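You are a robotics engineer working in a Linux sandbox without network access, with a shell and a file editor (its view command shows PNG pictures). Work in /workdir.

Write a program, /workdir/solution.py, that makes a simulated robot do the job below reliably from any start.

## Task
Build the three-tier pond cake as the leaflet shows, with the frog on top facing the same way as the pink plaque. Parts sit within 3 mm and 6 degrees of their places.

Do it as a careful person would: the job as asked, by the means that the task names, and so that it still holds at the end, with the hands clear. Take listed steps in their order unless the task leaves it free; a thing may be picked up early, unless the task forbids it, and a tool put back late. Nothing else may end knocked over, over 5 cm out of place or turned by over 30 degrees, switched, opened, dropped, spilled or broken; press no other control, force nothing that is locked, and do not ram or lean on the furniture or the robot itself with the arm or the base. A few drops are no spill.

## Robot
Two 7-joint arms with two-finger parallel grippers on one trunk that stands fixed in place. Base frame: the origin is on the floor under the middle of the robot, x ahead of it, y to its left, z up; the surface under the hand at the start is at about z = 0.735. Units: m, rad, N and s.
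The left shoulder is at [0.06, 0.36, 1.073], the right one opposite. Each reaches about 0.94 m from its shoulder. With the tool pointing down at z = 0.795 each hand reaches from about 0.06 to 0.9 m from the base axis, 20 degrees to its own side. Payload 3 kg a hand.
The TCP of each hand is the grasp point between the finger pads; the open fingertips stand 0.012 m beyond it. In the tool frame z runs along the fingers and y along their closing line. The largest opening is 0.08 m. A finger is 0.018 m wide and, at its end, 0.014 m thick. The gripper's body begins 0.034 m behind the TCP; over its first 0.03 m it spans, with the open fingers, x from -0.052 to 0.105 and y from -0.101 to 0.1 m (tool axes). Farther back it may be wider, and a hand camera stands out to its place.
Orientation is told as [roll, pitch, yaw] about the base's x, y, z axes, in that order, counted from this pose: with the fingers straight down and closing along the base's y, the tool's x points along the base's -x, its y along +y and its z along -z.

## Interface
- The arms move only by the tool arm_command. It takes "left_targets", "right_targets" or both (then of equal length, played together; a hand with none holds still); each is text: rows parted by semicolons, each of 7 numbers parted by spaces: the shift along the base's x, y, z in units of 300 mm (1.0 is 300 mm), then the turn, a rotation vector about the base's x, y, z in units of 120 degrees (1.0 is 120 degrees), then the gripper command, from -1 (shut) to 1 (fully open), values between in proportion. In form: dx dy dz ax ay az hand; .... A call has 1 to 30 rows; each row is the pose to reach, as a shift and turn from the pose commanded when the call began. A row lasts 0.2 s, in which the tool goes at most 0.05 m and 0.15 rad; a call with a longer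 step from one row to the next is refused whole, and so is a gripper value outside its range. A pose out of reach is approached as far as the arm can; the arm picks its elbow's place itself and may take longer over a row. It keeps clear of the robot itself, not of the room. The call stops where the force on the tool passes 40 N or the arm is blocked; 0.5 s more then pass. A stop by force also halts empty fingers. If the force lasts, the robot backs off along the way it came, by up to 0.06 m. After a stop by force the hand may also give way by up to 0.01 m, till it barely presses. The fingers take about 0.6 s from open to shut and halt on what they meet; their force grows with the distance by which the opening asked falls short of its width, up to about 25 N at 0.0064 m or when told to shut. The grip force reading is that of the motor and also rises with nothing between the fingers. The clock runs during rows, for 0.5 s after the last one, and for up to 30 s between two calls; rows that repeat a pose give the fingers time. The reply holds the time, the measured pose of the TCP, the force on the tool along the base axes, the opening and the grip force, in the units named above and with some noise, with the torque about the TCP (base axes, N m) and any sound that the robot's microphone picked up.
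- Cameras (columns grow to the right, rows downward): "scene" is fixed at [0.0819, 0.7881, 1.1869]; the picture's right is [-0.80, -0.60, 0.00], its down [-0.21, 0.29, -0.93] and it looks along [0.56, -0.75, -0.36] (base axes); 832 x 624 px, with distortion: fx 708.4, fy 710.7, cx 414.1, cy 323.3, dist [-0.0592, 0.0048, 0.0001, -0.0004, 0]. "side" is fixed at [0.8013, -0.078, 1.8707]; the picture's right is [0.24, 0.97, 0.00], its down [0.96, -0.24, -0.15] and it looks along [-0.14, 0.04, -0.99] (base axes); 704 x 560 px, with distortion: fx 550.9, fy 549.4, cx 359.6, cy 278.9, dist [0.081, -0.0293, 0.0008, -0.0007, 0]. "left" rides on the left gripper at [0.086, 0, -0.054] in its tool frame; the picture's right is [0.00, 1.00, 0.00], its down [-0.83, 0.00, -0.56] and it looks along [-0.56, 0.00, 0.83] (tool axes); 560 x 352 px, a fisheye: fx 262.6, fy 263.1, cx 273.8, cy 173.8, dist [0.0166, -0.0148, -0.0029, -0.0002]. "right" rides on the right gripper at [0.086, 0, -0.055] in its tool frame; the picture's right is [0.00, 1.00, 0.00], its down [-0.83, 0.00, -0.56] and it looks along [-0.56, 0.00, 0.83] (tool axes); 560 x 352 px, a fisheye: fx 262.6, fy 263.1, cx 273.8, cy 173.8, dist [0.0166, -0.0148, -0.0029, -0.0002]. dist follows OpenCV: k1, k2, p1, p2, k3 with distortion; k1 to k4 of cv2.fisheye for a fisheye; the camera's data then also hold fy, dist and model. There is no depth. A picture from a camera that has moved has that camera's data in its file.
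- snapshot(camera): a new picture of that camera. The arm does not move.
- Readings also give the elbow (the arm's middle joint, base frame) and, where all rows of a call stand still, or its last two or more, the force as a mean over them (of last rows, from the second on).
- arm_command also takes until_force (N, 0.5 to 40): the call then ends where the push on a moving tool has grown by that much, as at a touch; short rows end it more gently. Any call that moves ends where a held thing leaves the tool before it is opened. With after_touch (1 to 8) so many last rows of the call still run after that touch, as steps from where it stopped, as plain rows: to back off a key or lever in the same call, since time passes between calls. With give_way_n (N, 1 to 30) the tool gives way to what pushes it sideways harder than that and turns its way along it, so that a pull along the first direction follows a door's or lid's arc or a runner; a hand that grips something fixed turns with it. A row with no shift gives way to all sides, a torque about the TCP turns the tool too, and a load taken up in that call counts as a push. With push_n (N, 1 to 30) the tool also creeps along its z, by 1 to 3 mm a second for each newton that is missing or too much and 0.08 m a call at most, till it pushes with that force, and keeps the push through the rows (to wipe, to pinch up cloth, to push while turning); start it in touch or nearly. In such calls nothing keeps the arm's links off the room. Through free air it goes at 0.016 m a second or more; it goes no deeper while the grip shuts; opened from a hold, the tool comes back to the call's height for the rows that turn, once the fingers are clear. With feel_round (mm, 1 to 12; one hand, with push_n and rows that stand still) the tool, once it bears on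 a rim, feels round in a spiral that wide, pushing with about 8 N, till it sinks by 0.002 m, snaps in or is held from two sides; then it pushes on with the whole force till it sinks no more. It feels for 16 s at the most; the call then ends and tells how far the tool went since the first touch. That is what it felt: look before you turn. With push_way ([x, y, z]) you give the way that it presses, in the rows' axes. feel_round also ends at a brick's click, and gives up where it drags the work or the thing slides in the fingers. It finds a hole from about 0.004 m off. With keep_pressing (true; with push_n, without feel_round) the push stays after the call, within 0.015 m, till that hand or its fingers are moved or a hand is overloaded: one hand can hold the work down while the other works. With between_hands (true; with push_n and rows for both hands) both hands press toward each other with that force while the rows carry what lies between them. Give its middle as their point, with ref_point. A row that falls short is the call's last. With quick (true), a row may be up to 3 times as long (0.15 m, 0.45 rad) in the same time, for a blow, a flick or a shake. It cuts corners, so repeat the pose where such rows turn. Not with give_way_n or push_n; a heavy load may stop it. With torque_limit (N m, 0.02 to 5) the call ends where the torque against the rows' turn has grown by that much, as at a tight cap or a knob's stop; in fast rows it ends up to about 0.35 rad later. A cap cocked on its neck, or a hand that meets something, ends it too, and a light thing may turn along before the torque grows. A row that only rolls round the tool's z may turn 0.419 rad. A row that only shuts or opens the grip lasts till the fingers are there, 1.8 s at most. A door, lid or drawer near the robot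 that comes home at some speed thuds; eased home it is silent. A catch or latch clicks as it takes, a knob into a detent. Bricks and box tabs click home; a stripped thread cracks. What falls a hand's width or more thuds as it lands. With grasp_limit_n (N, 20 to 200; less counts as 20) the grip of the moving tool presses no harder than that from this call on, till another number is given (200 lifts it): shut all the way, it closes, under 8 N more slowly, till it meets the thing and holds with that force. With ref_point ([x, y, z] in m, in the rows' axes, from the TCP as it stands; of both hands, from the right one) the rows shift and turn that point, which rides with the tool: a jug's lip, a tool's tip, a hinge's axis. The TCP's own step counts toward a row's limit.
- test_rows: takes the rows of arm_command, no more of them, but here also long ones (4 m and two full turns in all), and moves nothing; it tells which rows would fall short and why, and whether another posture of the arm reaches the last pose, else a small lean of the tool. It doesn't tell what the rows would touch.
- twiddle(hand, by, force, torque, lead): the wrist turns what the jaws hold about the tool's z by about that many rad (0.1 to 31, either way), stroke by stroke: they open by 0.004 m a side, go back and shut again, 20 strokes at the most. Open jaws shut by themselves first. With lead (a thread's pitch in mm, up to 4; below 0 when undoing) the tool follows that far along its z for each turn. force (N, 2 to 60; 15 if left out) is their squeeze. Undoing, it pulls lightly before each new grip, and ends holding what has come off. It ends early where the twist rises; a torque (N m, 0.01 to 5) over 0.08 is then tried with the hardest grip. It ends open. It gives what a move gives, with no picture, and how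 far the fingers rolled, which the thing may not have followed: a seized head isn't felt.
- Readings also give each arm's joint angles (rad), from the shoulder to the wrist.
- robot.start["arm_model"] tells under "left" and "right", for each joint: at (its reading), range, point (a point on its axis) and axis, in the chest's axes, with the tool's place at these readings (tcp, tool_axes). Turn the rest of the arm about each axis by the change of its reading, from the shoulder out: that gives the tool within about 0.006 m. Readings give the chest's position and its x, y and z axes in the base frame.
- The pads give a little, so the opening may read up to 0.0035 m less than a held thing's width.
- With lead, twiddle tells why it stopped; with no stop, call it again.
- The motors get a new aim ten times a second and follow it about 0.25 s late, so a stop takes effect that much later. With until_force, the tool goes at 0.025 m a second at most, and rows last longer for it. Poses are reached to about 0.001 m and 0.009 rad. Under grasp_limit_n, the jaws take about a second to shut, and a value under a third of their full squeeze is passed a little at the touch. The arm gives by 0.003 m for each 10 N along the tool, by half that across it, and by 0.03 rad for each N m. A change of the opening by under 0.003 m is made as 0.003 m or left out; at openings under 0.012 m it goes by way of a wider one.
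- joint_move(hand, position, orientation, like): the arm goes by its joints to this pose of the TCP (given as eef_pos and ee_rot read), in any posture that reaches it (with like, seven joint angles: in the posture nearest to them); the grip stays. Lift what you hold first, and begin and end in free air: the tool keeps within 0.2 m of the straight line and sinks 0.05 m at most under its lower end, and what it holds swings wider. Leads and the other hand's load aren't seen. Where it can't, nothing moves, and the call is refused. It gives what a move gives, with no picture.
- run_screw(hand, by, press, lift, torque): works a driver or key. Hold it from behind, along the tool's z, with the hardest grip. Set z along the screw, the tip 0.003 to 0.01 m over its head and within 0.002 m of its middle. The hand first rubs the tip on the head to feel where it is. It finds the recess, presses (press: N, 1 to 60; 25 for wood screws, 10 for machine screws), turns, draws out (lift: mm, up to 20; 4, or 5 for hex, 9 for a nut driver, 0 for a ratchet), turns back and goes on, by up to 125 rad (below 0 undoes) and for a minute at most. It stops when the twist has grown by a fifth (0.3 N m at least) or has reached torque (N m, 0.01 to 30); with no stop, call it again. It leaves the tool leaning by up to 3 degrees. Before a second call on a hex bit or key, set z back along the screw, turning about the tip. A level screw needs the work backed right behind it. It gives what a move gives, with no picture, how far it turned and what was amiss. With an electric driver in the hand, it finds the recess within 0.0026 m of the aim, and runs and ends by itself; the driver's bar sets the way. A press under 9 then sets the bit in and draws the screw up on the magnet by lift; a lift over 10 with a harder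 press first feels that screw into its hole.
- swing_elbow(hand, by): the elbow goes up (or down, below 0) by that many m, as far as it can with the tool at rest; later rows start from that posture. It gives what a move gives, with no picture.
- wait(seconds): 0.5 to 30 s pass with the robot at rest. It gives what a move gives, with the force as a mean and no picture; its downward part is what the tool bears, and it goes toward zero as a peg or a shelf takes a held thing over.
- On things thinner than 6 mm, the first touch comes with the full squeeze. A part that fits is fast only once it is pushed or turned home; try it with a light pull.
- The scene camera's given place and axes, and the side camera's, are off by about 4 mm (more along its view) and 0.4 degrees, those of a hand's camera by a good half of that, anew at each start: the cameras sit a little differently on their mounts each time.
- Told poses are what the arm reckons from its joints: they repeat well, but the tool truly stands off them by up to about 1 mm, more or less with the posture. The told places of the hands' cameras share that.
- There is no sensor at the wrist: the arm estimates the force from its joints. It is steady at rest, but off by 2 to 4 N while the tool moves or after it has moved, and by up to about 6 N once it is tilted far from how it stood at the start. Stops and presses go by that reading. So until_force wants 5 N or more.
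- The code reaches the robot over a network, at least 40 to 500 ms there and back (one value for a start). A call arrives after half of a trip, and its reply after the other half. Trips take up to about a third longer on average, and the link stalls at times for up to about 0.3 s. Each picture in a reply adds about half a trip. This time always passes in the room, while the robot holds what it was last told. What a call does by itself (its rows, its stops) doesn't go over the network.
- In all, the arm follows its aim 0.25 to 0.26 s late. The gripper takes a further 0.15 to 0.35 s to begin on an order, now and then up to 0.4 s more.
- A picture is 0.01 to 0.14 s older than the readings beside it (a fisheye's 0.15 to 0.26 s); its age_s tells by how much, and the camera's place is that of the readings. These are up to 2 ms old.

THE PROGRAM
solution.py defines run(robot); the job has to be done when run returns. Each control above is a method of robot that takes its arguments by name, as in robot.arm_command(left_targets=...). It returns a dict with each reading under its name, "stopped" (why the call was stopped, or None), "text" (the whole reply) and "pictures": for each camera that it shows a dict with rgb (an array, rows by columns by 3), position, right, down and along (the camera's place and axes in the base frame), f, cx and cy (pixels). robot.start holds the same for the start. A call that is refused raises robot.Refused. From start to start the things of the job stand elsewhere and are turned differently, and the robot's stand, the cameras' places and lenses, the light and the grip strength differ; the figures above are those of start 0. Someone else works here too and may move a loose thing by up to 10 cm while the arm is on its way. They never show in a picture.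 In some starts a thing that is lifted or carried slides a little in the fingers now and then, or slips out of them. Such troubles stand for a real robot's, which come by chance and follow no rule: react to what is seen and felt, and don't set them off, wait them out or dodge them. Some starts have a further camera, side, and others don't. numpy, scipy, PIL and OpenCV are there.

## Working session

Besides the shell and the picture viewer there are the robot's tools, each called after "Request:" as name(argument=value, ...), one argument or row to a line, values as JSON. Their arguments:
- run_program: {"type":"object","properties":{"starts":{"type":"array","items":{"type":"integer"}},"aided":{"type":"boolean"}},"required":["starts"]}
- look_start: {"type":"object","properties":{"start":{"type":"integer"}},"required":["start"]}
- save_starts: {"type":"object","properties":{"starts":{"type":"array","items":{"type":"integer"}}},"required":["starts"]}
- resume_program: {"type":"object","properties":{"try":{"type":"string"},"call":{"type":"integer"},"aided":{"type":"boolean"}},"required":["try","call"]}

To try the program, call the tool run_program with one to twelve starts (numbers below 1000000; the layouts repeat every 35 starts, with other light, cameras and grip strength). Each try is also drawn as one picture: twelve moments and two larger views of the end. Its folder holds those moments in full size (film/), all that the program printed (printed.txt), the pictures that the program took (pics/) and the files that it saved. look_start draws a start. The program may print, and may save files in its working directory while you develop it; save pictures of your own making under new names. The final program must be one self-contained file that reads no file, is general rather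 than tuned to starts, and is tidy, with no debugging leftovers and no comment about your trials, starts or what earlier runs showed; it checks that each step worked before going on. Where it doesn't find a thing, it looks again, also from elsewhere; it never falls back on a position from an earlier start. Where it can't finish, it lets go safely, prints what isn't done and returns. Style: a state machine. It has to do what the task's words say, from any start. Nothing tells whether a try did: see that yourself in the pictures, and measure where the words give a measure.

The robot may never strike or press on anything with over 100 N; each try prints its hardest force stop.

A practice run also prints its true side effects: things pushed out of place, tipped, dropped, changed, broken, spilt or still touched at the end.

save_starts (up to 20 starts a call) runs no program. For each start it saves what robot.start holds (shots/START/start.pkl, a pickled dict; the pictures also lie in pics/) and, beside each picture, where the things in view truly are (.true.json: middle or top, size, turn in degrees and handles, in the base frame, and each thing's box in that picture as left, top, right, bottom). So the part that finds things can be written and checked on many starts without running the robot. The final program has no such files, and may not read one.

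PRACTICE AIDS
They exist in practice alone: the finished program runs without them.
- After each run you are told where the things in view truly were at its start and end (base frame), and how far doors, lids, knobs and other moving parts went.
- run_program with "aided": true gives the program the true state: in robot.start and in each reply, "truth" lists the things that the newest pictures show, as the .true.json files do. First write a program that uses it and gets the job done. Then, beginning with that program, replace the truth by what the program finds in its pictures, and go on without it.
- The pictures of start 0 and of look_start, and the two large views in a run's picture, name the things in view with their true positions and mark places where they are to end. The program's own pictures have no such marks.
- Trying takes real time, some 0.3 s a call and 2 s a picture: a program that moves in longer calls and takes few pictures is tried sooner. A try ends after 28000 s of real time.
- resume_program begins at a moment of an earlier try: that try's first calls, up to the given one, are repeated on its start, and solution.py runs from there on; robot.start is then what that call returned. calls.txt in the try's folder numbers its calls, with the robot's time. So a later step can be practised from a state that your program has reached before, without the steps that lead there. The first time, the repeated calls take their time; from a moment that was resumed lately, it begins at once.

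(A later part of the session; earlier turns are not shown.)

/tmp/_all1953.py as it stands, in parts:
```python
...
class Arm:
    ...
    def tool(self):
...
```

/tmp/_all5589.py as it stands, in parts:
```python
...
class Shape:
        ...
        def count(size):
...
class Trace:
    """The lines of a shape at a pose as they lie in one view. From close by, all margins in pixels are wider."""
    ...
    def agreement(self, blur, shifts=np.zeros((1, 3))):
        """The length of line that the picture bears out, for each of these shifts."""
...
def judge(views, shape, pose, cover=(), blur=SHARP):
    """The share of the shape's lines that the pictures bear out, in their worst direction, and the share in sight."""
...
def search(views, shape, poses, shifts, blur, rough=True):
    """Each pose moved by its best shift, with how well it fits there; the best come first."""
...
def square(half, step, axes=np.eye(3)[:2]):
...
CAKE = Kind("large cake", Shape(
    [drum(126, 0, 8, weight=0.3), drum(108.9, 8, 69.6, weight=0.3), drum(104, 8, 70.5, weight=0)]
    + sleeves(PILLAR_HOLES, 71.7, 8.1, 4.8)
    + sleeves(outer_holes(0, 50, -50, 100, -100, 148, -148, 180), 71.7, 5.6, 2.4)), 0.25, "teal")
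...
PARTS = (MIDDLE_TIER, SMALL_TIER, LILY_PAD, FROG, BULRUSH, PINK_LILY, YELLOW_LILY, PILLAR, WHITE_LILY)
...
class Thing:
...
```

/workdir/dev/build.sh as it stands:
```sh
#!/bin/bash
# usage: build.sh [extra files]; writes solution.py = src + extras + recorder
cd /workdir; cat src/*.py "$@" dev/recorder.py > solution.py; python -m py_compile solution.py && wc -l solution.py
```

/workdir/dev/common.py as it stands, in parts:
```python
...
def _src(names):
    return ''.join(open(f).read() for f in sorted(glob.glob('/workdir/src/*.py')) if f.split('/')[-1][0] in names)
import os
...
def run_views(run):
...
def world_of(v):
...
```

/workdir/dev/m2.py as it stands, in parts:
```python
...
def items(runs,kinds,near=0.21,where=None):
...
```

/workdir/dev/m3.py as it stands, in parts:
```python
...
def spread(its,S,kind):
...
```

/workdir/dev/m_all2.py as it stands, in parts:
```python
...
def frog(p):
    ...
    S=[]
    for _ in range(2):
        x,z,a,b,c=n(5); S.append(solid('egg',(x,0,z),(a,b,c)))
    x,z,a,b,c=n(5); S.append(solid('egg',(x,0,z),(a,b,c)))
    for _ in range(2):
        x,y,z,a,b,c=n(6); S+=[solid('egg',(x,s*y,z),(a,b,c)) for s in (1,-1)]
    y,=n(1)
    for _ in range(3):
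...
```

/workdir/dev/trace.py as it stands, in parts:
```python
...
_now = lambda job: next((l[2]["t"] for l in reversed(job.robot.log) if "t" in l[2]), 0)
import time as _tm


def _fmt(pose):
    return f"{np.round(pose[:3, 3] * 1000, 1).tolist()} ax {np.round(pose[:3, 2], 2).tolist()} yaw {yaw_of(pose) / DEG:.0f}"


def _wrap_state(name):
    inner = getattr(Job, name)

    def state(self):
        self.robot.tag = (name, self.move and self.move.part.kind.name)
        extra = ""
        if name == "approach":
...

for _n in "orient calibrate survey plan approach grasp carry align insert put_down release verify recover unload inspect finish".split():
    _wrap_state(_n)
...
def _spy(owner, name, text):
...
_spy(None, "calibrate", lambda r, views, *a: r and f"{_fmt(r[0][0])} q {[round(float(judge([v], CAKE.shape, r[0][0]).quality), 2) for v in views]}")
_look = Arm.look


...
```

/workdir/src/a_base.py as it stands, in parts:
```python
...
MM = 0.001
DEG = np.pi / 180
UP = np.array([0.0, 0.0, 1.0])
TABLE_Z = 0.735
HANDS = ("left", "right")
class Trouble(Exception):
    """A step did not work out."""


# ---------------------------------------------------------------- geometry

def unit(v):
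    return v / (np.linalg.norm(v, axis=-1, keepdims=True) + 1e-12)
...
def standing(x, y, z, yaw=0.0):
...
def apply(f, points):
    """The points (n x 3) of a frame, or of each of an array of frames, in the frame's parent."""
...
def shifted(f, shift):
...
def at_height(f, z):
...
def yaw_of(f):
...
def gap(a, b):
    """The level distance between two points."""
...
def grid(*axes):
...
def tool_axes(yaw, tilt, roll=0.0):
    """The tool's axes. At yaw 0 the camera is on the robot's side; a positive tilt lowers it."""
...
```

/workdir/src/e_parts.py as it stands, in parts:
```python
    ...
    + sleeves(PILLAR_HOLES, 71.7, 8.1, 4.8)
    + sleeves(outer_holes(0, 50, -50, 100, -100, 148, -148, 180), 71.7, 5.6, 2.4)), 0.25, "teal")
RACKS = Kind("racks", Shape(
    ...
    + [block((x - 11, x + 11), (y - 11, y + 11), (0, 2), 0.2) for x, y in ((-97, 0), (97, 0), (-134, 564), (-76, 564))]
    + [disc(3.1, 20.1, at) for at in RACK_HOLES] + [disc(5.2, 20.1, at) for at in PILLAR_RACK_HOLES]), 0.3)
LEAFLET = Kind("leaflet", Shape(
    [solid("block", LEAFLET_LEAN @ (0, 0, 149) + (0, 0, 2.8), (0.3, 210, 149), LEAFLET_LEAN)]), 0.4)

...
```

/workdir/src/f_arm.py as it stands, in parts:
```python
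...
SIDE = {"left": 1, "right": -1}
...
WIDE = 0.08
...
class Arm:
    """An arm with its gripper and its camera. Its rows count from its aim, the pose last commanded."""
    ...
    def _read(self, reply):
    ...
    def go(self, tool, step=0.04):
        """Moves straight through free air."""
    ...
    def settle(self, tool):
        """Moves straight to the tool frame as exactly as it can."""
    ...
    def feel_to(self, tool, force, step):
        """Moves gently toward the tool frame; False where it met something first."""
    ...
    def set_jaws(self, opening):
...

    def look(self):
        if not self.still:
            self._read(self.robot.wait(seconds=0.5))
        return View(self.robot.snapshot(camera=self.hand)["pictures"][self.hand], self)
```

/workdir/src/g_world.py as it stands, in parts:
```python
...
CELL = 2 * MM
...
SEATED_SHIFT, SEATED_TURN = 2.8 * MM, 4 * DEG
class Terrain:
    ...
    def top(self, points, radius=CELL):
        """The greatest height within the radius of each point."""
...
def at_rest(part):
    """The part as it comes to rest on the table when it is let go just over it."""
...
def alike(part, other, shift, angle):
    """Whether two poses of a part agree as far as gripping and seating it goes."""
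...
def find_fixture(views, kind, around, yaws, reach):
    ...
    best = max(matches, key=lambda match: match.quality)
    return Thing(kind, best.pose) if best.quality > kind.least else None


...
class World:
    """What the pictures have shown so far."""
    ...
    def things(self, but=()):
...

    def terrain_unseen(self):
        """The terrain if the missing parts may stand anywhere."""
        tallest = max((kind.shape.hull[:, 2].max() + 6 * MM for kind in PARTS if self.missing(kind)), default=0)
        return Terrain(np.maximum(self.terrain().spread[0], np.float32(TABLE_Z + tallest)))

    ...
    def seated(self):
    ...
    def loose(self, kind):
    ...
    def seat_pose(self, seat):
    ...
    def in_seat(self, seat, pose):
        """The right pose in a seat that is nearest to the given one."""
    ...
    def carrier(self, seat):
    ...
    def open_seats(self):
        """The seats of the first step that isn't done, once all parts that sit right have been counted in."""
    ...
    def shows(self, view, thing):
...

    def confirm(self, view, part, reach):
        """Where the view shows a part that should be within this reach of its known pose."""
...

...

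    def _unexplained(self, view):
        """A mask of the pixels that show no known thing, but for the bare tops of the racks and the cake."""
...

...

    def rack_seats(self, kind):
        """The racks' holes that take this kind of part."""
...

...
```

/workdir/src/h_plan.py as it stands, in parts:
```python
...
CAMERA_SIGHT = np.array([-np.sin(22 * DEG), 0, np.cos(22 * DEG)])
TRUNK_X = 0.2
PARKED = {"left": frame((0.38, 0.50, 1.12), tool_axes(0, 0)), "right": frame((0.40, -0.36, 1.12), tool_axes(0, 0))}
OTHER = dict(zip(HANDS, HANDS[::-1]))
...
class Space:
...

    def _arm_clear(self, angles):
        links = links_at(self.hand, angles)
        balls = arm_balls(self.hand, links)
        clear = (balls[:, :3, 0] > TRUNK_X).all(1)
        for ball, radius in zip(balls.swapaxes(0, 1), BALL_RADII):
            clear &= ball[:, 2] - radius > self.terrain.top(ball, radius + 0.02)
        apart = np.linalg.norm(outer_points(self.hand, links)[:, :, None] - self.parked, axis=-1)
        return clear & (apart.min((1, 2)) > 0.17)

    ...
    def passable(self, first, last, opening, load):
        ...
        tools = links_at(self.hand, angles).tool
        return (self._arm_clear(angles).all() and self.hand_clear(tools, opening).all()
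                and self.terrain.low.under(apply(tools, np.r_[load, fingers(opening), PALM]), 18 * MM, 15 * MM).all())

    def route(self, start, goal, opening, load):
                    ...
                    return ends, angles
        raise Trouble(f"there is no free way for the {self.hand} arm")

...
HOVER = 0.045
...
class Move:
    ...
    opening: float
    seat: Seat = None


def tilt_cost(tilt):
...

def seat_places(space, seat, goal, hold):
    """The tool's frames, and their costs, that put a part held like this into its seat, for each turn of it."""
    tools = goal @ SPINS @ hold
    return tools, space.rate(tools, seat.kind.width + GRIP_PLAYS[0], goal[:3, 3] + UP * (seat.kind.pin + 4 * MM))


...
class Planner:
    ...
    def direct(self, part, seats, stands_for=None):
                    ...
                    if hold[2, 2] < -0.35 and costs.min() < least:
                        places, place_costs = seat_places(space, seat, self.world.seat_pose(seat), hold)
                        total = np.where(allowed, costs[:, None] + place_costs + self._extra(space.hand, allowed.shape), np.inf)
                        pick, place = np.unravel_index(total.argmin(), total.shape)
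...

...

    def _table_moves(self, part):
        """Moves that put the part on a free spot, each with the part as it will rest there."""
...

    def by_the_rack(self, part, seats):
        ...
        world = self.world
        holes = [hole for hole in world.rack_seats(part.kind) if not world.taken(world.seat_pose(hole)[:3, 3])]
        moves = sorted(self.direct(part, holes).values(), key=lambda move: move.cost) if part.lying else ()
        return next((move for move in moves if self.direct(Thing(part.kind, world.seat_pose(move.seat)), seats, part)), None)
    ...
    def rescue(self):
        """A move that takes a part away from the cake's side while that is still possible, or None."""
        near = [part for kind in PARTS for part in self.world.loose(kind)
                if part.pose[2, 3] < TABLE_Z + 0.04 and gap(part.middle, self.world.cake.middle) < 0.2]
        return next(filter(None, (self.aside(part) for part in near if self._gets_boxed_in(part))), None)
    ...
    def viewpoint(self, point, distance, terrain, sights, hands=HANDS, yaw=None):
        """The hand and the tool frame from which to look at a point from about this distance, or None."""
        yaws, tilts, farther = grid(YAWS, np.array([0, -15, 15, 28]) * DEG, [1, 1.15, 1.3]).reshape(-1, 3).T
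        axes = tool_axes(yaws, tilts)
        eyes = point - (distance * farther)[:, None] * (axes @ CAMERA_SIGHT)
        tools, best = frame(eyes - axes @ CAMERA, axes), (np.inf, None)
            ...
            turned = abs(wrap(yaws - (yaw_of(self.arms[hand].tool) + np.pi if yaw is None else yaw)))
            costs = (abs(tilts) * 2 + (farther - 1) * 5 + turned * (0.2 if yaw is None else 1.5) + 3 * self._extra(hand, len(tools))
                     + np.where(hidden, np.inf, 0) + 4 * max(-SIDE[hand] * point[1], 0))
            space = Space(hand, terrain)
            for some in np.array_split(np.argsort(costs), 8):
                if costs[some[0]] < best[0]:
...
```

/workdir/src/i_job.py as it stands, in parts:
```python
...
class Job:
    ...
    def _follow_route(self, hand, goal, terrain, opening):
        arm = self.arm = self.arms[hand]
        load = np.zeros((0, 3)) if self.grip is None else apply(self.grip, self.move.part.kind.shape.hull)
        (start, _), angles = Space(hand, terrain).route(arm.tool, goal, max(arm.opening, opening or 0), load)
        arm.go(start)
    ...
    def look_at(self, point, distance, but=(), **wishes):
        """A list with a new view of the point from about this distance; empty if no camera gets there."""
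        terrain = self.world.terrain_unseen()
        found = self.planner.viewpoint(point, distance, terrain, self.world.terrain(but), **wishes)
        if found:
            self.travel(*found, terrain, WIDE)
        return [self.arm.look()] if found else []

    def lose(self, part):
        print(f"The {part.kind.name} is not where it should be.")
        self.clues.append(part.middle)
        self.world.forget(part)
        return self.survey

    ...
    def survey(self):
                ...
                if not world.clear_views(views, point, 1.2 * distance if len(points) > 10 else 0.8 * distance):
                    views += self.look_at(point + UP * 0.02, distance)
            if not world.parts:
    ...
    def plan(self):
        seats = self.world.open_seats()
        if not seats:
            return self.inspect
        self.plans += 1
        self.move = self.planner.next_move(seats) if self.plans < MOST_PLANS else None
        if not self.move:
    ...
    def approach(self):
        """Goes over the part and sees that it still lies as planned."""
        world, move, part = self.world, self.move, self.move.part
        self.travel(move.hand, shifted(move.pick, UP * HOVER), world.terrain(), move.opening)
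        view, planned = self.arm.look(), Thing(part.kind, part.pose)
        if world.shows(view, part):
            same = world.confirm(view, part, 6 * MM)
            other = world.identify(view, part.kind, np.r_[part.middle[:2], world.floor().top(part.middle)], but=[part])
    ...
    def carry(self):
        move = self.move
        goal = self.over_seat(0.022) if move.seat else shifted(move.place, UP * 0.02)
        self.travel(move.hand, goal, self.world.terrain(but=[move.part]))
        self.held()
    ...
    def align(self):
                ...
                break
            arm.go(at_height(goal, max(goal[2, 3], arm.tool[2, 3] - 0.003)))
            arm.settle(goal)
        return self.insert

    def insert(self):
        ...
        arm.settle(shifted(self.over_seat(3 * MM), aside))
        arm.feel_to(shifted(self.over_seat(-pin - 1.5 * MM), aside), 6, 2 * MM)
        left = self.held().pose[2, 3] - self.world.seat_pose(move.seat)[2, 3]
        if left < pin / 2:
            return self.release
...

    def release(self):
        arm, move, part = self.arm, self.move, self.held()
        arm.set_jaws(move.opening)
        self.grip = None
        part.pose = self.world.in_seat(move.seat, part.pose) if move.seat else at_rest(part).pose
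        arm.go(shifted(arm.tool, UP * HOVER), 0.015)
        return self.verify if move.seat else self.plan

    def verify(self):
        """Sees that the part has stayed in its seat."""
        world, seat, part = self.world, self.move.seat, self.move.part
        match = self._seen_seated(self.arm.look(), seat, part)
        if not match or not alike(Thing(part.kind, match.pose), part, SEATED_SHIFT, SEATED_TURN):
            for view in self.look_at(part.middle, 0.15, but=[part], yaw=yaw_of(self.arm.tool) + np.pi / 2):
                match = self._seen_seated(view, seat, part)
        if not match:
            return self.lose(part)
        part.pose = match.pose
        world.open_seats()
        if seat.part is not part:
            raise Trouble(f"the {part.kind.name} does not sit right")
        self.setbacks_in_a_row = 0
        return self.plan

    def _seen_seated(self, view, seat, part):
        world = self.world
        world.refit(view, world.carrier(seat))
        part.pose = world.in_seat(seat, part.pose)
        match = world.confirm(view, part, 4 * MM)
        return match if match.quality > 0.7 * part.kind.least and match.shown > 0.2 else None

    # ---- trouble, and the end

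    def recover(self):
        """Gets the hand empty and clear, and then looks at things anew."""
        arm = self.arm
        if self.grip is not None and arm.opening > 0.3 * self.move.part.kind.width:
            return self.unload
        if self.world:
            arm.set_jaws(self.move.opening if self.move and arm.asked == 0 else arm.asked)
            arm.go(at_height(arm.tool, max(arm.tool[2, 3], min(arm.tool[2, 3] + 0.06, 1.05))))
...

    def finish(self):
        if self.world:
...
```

View /workdir/pics/tmp.png

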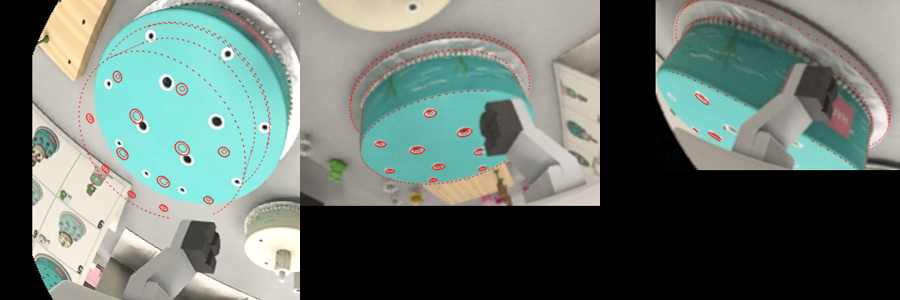

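```bash
cd /workdir && grep "refit" runs/015_start0/printed.txt | sed 's/.*refit[_a-z]* \([a-z ]*\) True.* q /\1 /' | awk '{printf "%s%s/%s ", substr($1,1,1), $(NF-2), $NF}'; echo; python - <<'E'
import re
def sub(f,a,b):
    s=open(f).read(); assert s.count(a)==1,(f,a,s.count(a)); open(f,'w').write(s.replace(a,b))
G,H,J='src/g_world.py','src/h_plan.py','src/i_job.py'
sub(G,'''    def confirm(self, view, part, reach):''','''    def lacks(self, view, thing):
        """Whether the view should clearly show the thing at its known place, and doesn't."""
        kind, cover = thing.kind, self.things(but=[thing])
        if np.linalg.norm(view.eye - thing.middle) > kind.sight or judge([view], kind.shape, thing.pose, cover).shown < 0.4:
            return False
        pose = search([view], kind.shape, [thing.pose], square(3 * MM, 1 * MM), 1.2, rough=False)[0][1]
        return judge([view], kind.shape, pose, cover, blur=1.2).quality < 0.4 * kind.least

    def confirm(self, view, part, reach):''')
sub(G,'''    def _unexplained(self, view):''','''    def find_cake_again(self, views):
        """Moves the cake to where the views show it, with all that sits on it; False if it isn't near its old place."""
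        old, shifts = self.cake.pose, square(4 * MM, 1 * MM)
        poses = [shifted(old, shift) for shift in square(0.1, 0.05)]
        middle = search(views, CAKE.shape, poses, square(0.025, 0.003), 2.0, rough=False)[0][1][:3, 3]

        def fit(yaw):
            self.move_carrier(self.cake, standing(*middle, yaw))
            total = sum(Trace(view, thing.kind.shape, thing.pose, rough=thing is not self.cake).agreement(1.2, shifts)
                        for view in views for thing in [self.cake] + self.seated())
            return total.max(), shifted(self.cake.pose, shifts[total.argmax()])

        self.move_carrier(self.cake, max(map(fit, yaw_of(old) + np.arange(-44, 45) * DEG), key=lambda item: item[0])[1])
        if all(self.refit(view, self.cake) for view in views):
            return True
        self.move_carrier(self.cake, old)
        return False

    def _unexplained(self, view):''')
sub(G,'''    def rack_seats(self, kind):''','''    def free_holes(self, kind):
        return [hole for hole in self.rack_seats(kind) if not self.taken(self.seat_pose(hole)[:3, 3])]

    def rack_seats(self, kind):''')
sub(H,'''        holes = [hole for hole in world.rack_seats(part.kind) if not world.taken(world.seat_pose(hole)[:3, 3])]
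        moves = sorted(self.direct(part, holes).values(), key=lambda move: move.cost) if part.lying else ()''',
'''        moves = sorted(self.direct(part, world.free_holes(part.kind)).values(), key=lambda move: move.cost) if part.lying else ()''')
sub(H,'''    def _arm_clear(self, angles):''','''    def _arm_clear(self, angles, margin=0.022):''')
sub(H,'''ball, radius + 0.02)''','''ball, radius + margin)''')
sub(H,'''        clear = (balls[:, :3, 0] > TRUNK_X).all(1)''','''        clear = (balls[:, :3, 0] > TRUNK_X + margin).all(1)''')
sub(H,'TRUNK_X = 0.2\n','TRUNK_X = 0.178\n')
sub(H,'''apart.min((1, 2)) > 0.17)''','''apart.min((1, 2)) > 0.15 + margin)''')
sub(H,'''        return (self._arm_clear(angles).all() and self.hand_clear(tools, opening).all()''','''        return (self._arm_clear(angles, 0.01).all() and self.hand_clear(tools, opening, -CELL).all()''')
sub(H,'''    seat: Seat = None
''','''    seat: Seat = None
    changes: int = 0         # how often its place has been planned anew with the part in the hand
''')
sub(H,'''def seat_places(space, seat, goal, hold):
    """The tool's frames, and their costs, that put a part held like this into its seat, for each turn of it."""
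    tools = goal @ SPINS @ hold
    return tools, space.rate(tools, seat.kind.width + GRIP_PLAYS[0], goal''','''def seat_places(space, seat, goal, hold, opening):
    """The tool's frames, and their costs, that put a part held like this into its seat, for each turn of it."""
    tools = goal @ SPINS @ hold
    return tools, space.rate(tools, opening, goal''')
sub(H,'''self.world.seat_pose(seat), hold)
''','''self.world.seat_pose(seat), hold, opening)
''')
sub(H,'''    def _table_moves(self, part):''','''    def onward(self, move, tool, seats):
        """A new end for a move whose part is held by the tool at this frame: one of the seats, or else the table."""
        part, hold = move.part, np.linalg.inv(move.part.pose) @ tool
        space, move = Space(move.hand, self.world.terrain(but=[part])), replace(move, changes=move.changes + 1)
        for seat in seats if hold[2, 2] < -0.35 else ():
            places, costs = seat_places(space, seat, self.world.seat_pose(seat), hold, move.opening)
            costs = np.where(allowed_turns(part.kind), costs + self._extra(move.hand, len(costs)), np.inf)
            if np.isfinite(costs).any():
                return replace(move, place=places[costs.argmin()], seat=seat)
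        spots = self.random.permutation(self.free_spots(part)) if move.changes > 2 else self.free_spots(part)
        return next((replace(move, place=place, seat=None)
                     for _, place, _ in self.set_downs(space, part, tool, move.opening, spots)), None)

    def _table_moves(self, part):''')
sub(H,'''        near = [part for kind in PARTS for part in self.world.loose(kind)
                if part.pose[2, 3] < TABLE_Z + 0.04 and gap(part.middle, self.world.cake.middle) < 0.2]''',
'''        near = [part for kind in PARTS for part in self.world.loose(kind) if part.set_downs < MOST_SET_DOWNS
                and part.pose[2, 3] < TABLE_Z + 0.04 and gap(part.middle, self.world.cake.middle) < 0.3]''')
sub(H,'''        yaws, tilts, farther = grid(YAWS, np.array([0, -15, 15, 28]) * DEG, [1, 1.15, 1.3]).reshape(-1, 3).T
        axes = tool_axes(yaws, tilts)
        eyes = point - (distance * farther)[:, None] * (axes @ CAMERA_SIGHT)''','''        yaws, tilts, farther, askance = grid(YAWS, np.array([0, -15, 15, 28]) * DEG, [1, 1.15, 1.3], [0, -0.45, 0.45]).reshape(-1, 4).T
        axes = tool_axes(yaws, tilts)
        eyes = point - (distance * farther)[:, None] * unit(axes @ CAMERA_SIGHT + askance[:, None] * axes[..., 1])''')
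sub(H,'''            costs = (abs(tilts) * 2 + (farther - 1) * 5 + turned * (0.2 if yaw is None else 1.5) + 3 * self._extra(hand, len(tools))
                     + np.where(hidden, np.inf, 0) + 4 * max(-SIDE[hand] * point[1], 0))''','''            costs = (abs(tilts) * 2 + (farther - 1) * 5 + abs(askance) * 6 + turned * (0.2 if yaw is None else 1.5)
                     + 3 * self._extra(hand, len(tools)) + np.where(hidden, np.inf, 0) + 4 * max(-SIDE[hand] * point[1], 0))''')
sub(H,'np.argsort(costs), 8)','np.argsort(costs), 24)')

# ---- job
sub(J,'''        load = np.zeros((0, 3)) if self.grip is None else apply(self.grip, self.move.part.kind.shape.hull)
        (start, _), angles''','''        loaded = self.grip is not None and hand == self.move.hand
        load = apply(self.grip, self.move.part.kind.shape.hull) if loaded else np.zeros((0, 3))
        opening = None if loaded else opening
        (start, _), angles''')
sub(J,'''        terrain = self.world.terrain_unseen()
        found = self.planner.viewpoint(point, distance, terrain, self.world.terrain(but), **wishes)
        if found:
            self.travel(*found, terrain, WIDE)
        return [self.arm.look()] if found else []
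''','''        terrain = self.world.terrain_unseen(self.carried)
        found = self.planner.viewpoint(point, distance, terrain, self.world.terrain([*but, *self.carried]), **wishes)
        if not found:
            return []
        try:
            self.travel(*found, terrain, WIDE)
        except NoWay:
            return []
        return [self.arm.look()]

    def checked(self, view):
        """The view, provided that it shows the cake where it is known to be."""
        if self.world.lacks(view, self.world.cake):
            raise Trouble("the cake is not where it was")
        return view

    @property
    def carried(self):
        return [] if self.grip is None else [self.move.part]
''')
sub(G,'''    def terrain_unseen(self):''','''    def terrain_unseen(self, but=()):''')
sub(G,'''np.maximum(self.terrain().spread[0]''','''np.maximum(self.terrain(but).spread[0]''')
sub('src/a_base.py','''    """A step did not work out."""
''','''    """A step did not work out."""


class NoWay(Trouble):
    """An arm has no free way to its goal."""
''')
sub(H,'raise Trouble(f"there is no free way','raise NoWay(f"there is no free way')
sub(J,'''                    views += self.look_at(point + UP * 0.02, distance)''','''                    views += map(self.checked, self.look_at(point + UP * 0.02, distance))''')
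sub(J,'''        self.move = self.planner.next_move(seats) if self.plans < MOST_PLANS else None''','''        planner = self.planner
        self.move = planner.rescue() or planner.next_move(seats) if self.plans < MOST_PLANS else None''')
sub(J,'''        """Goes over the part and sees that it still lies as planned."""''','''        """Goes over the part and sees that it and its neighbours still lie as planned."""''')
sub(J,'''        view, planned = self.arm.look(), Thing(part.kind, part.pose)
        if world.shows(view, part):
            same''','''        view, planned = self.checked(self.arm.look()), Thing(part.kind, part.pose)
        for other in world.parts:
            if other not in [part] + world.seated() and gap(other.middle, part.middle) < 0.15 and world.lacks(view, other):
                return self.lose(other)
        if world.shows(view, part):
            same''')
sub(J,'''        move = self.move
        goal = self.over_seat(0.022) if move.seat else shifted(move.place, UP * 0.02)
        self.travel(move.hand, goal, self.world.terrain(but=[move.part]))''','''        """Takes the part over its place; on the cake, it stays higher than all that sits there."""
        world, move = self.world, self.move
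        terrain, goal = world.terrain(but=[move.part]), shifted(move.place, UP * 0.02)
        if move.seat:
            rim = world.seat_pose(move.seat)[2, 3] + move.part.kind.pin
            goal = self.over_seat(max(0.022, (terrain.top(world.cake.middle, 0.1) - rim + 0.01) * bool(move.seat.step)))
        self.travel(move.hand, goal, terrain)''')
sub(J,'''            arm.go(at_height(goal, max(goal[2, 3], arm.tool[2, 3] - 0.003)))
            arm.settle(goal)''','''            arm.go(at_height(goal, max(goal[2, 3], arm.tool[2, 3] - 0.003)))
            arm.go(at_height(goal, min(goal[2, 3] + 0.02, arm.tool[2, 3])))
            arm.settle(goal)''')
sub(J,'''        arm.feel_to(shifted(self.over_seat(-pin - 1.5 * MM), aside), 6, 2 * MM)
        left = self.held().pose[2, 3] - self.world.seat_pose(move.seat)[2, 3]
''','''        for _ in range(2):
            arm.feel_to(shifted(self.over_seat(-pin - 1.5 * MM), aside), 6, 2 * MM)
            left = self.held().pose[2, 3] - self.world.seat_pose(move.seat)[2, 3]
            if not 1.5 * MM < left < pin - 2 * MM:
                break
''')
s=open(J).read()
a=s.index('    def release(self):'); b=s.index('    def finish(self):')
s=s[:a]+'''    def release(self):
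        arm, move, part = self.arm, self.move, self.held()
        arm.set_jaws(move.opening)
        self.grip = None
        part.pose = self.world.in_seat(move.seat, part.pose) if move.seat else at_rest(part).pose
        arm.go(shifted(arm.tool, UP * HOVER), 0.015)
        if move.seat and move.seat.step:
            return self.verify
        part.set_downs += 1
        return self.plan

    def verify(self):
        """Sees that the part has stayed in its seat."""
        world, seat, part = self.world, self.move.seat, self.move.part
        match = self._seen_seated(self.arm.look(), seat, part)
        if not match or not alike(Thing(part.kind, match.pose), part, SEATED_SHIFT, SEATED_TURN):
            for view in self.look_at(part.middle, 0.15, but=[part], yaw=yaw_of(self.arm.tool) + np.pi / 2):
                match = self._seen_seated(view, seat, part)
        if not match:
            return self.lose(part)
        part.pose = match.pose
        world.open_seats()
        if seat.part is not part:
            raise Trouble(f"the {part.kind.name} does not sit right")
        self.setbacks_in_a_row = 0
        return self.plan

    def _seen_seated(self, view, seat, part):
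        world = self.world
        if not world.refit(view, world.carrier(seat)):
            raise Trouble(f"the {seat.carrier.name} is not where it should be")
        part.pose = world.in_seat(seat, part.pose)
        match = world.confirm(view, part, 4 * MM)
        return match if match.quality > 0.7 * part.kind.least and match.shown > 0.2 else None

    # ---- trouble, and the end

    def recover(self):
        """Lifts the hand clear, with the part if it still holds that."""
        arm = self.arm
        arm.rest()
        if not self.world:
            return self.orient
        if self.carried and arm.opening < 0.3 * self.move.part.kind.width:
            self.move.part.pose, self.grip = arm.tool @ self.grip, None
            self.lose(self.move.part)
        if not self.carried and arm.asked == 0:
            arm.set_jaws(self.move.opening)
        arm.go(at_height(arm.tool, max(arm.tool[2, 3], min(arm.tool[2, 3] + 0.06, 1.05))), 0.02)
        return self.relocate

    def relocate(self):
        """Sees from above where the cake stands now."""
        world, cake = self.world, self.world.cake
        if self.setbacks >= MOST_SETBACKS:
            return self.replan if self.carried else self.finish
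        views = []
        for yaw in (None, 0):
            views += self.look_at(cake.pose[:3, 3] + UP * 0.1, 0.3, but=world.seated(), yaw=yaw, hands=[self.arm.hand])
            if self.carried:
                self.held()
            if not views or world.refit(views[0], cake) and not world.lacks(views[0], cake):
                break
        else:
            if not world.find_cake_again(views):
                raise Trouble("the cake is not in sight")
        return self.replan if self.carried else self.survey

    def replan(self):
        """Finds another end for the move: once more the same seat, else a hole of the racks, the table or what lies below."""
        world, arm, move, part = self.world, self.arm, self.move, self.held()
        seats = [move.seat] * (bool(move.seat) and move.changes < 1) + world.free_holes(part.kind) * (move.changes < 2)
        self.move = self.planner.onward(move, arm.tool, seats) if move.changes < 5 else None
        if self.move:
            return self.carry
        self.move = replace(move, place=at_height(arm.tool, TABLE_Z + 0.014), seat=None)
        return self.put_down

    def inspect(self):
        """Looks the cake over from two sides, and closely at each part that seems to be gone."""
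        world = self.world
        views = [view for hand in HANDS for view in self.look_at(
            world.cake.pose[:3, 3] + UP * 0.17, 0.2, but=world.seated(), hands=[hand], yaw=-SIDE[hand] * 90 * DEG)]
        for part in world.seated():
            if any(world.lacks(view, part) for view in views):
                if any(world.lacks(view, part) for view in self.look_at(part.middle, 0.15, but=[part])):
                    return self.lose(part)
        return self.finish

'''+s[b:]
open(J,'w').write(s)
sub('src/f_arm.py','''    def look(self):
        if not self.still:
            self._read(self.robot.wait(seconds=0.5))
''','''    def rest(self):
        self._read(self.robot.wait(seconds=0.5))

    def look(self):
        if not self.still:
            self.rest()
''')
sub(J,'''        seats = self.world.open_seats()
        if not seats:
            return self.inspect
        self.plans += 1
''','''        seats = self.world.open_seats()
        self.plans += 1
        if not seats:
            return self.inspect if self.plans < MOST_PLANS else self.finish
''')
sub('dev/trace.py','recover unload inspect','recover relocate replan inspect')
sub('dev/trace.py','''import time as _tm
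''','''import time as _tm
import builtins as _bi
_TRACE = open("trace.txt", "w", buffering=1)
_LAST = [""]


def print(*a):
    _bi.print(*a, file=_TRACE)
    if str(a[0])[:1] == "[":
        _LAST[0] = str(a[0]).split()[0][1:]
    elif str(a[0])[:1] != " ":
        _bi.print(_LAST[0], *a)
''')
sub('dev/trace.py','''_look = Arm.look
''','''_spy(World, "find_cake_again", lambda r, w, views: r and f"{r[0]} {_fmt(w.cake.pose)}")
_lacks = World.lacks


def _told_lacks(self, view, thing):
    r = _lacks(self, view, thing)
    if r:
        print(f"    lacks {thing.kind.name} {_fmt(thing.pose)} v{view.number}")
    return r


World.lacks = _told_lacks
_look = Arm.look
''')
E
export OPENBLAS_NUM_THREADS=1; python - <<'E'
import sys; sys.path.insert(0,'dev')
from common import *
V,L=run_views('016_start27')
W=world_of(V[101])
print([(c,W.lacks(V[c],W.cake)) for c in V if c>28])
t=time.time(); print(W.find_cake_again([V[78],V[84]]),W.cake.pose[:3,3],yaw_of(W.cake.pose)/DEG,time.time()-t)
V,L=run_views('015_start0')
n=0;t=time.time()
for c,v in V.items():
    if v.tag[0] in('approach','verify'):
        W=world_of(v)
        for th in [W.cake]+W.parts:
            n+=1
            if th is not v.part and W.lacks(v,th): print(c,v.tag[0],th.kind.name,np.round(th.middle*1000),round(np.linalg.norm(v.eye-th.middle)*1000))
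print(n,time.time()-t)
E
```

```text
l1.35/0.65 l1.35/0.62 l1.33/0.56 l1.34/0.71 l1.25/0.68 l1.27/0.68 l1.21/0.68 l1.33/0.65 l1.47/0.56 l1.32/0.53 l1.45/0.57 l1.35/0.48 l1.32/0.42 l1.38/0.44 l1.15/0.56 l1.10/0.54 l1.11/0.53 l1.07/0.54 l1.09/0.54 l1.06/0.54 l1.08/0.55 l1.11/0.53 l1.20/0.47 l1.24/0.26 l1.09/0.26 l1.08/0.25 l1.08/0.25 l1.19/0.25 l1.23/0.31 l1.23/0.28 l1.12/0.31 l0.61/0.60 l0.55/0.55 l0.67/0.52 l1.26/0.32 l1.19/0.26 l1.16/0.26 l1.16/0.26 l1.19/0.26 l1.27/0.26 l1.11/0.27 l1.24/0.27 l1.28/0.28 l1.15/0.25 l1.22/0.24 l0.63/0.51 l0.54/0.51 l0.54/0.50 l0.69/0.45 l0.68/0.47 l0.57/0.47 l0.56/0.47 l0.58/0.47 l0.76/0.47 l0.75/0.13 l0.86/0.13 l1.07/0.15 m0.98/0.85 m1.03/0.85 m1.02/0.85 m1.03/0.85 m1.01/0.85 m0.65/0.91 m0.59/0.85 m0.56/0.84 m0.52/0.86 m0.65/0.83 m0.63/0.77 m0.60/0.70 m0.60/0.70 m0.49/0.70 m0.56/0.70 m0.61/0.70 m0.57/0.69 m0.63/0.66 m0.43/0.62 m0.77/0.60 m0.87/0.65 m0.86/0.49 m0.98/0.42 s0.46/0.67 s0.28/0.64 s0.59/0.95 l0.77/0.71 l0.78/0.64 l0.85/0.89 
[(30, False), (33, False), (36, False), (39, np.False_), (42, np.False_), (45, False), (49, False), (52, False), (56, False), (60, False), (64, False), (68, False), (71, False), (74, np.True_), (78, False), (81, False), (84, False), (87, False), (90, np.True_), (94, False), (97, False), (101, np.True_), (107, False), (110, False), (112, False), (115, False)]
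True [ 0.72248162 -0.08595248  0.73500023] -176.0399906816566 1.695810317993164
519 approach bulrush [772.  20. 852.] 308
519 approach bulrush [758.  67. 852.] 261
780 verify white lily [725.  21. 908.] 188
924 6.311841726303101
```

```bash
cd /workdir && cat > dev/sub.py <<'E'
def sub(f,a,b):
    s=open(f).read(); assert s.count(a)==1,(f,a,s.count(a)); open(f,'w').write(s.replace(a,b))
A,B,C,D,E,F,G,H,J=['/workdir/src/'+n+'.py' for n in 'a_base b_view c_shape d_fit e_parts f_arm g_world h_plan i_job'.split()]
E
PYTHONPATH=dev python - <<'X'
from sub import *
sub(E,'71.7, 5.6, 2.4)), 0.25, "teal")','71.7, 5.6, 2.4)), 0.55, "teal", sight=0.45)')
sub(E,'PILLAR_RACK_HOLES]), 0.3)','PILLAR_RACK_HOLES]), 0.5)')
sub(E,'LEAFLET_LEAN)]), 0.4)','LEAFLET_LEAN)]), 0.8)')
sub(G,'if best.quality > kind.least else None','if best.quality > kind.least / 2 else None')
sub(J,'''        if not world.refit(view, world.carrier(seat)):
            raise Trouble(f"the {seat.carrier.name} is not where it should be")
        part.pose''','''        world.refit(self.checked(view), world.carrier(seat))
        part.pose''')
sub(J,'''        for other in world.parts:
            if other not in [part] + world.seated() and gap(other.middle, part.middle) < 0.15 and world.lacks(view, other):''','''        for other in () if self.setbacks_in_a_row else world.parts:
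            if other not in [part] + world.seated() and gap(other.middle, part.middle) < 0.13 and world.lacks(view, other):''')
sub(J,'''        self.clues.append(part.middle)
''','''        self.clues.append(part.middle)
        self.setbacks_in_a_row += 1
''')
sub(J,'self.inspect if self.plans < MOST_PLANS else self.finish','self.inspect if self.setbacks_in_a_row < 2 else self.finish')
X
export OPENBLAS_NUM_THREADS=1; (N=260 python dev/t_plan.py 0 12 33 30 > /tmp/a.txt 2>&1 &  N=260 python dev/t_plan.py 0 16 1 3 4 >/tmp/b.txt 2>&1; wait); cat /tmp/a.txt /tmp/b.txt
```

```text
12 0 20 moves 23s (routes 2) white lily ax0 r t-36/54 c1.5; via33
33 0 23 moves 28s (routes 3) RESCUE step 2; lily pad ax1 l t-24/-24 c2.6 TABLE; pillar ax0 l t-0/-0 c1.4 TABLE; pillar ax0 l t-24/66 c1.8; pillar ax1 l t-36/-36 c3.6; white lily ax0 r t-50/-50 c2.9 TABLE; white lily ax0 r t-24/66 c1.1; via32
30 0 3 moves 11s (routes 0) NOPLAN step 2 [(array([195.,  -3.]), 1, array([ 0., -0.]))][array([30., 30.])]
16 0 21 moves 22s (routes 2) white lily ax0 r t12/12 c2.6 TABLE; white lily ax0 l t-24/66 c1.1
1 0 20 moves 22s (routes 2) 
3 0 21 moves 26s (routes 3) pink lily ax0 r t-0/-0 c2.3 TABLE; pink lily ax0 r t22/-68 c1.2
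4 0 20 moves 20s (routes 2) 
```

```bash
cd /workdir && dev/build.sh dev/trace.py; export OPENBLAS_NUM_THREADS=1; nohup sh -c 'N=300 python dev/t_plan.py 0 11 17 18 19 20 21 23 24 25 28 31 32 34 22 > /tmp/plan_rest.txt 2>&1' >/dev/null 2>&1 &
```

```text
2123 solution.py
```

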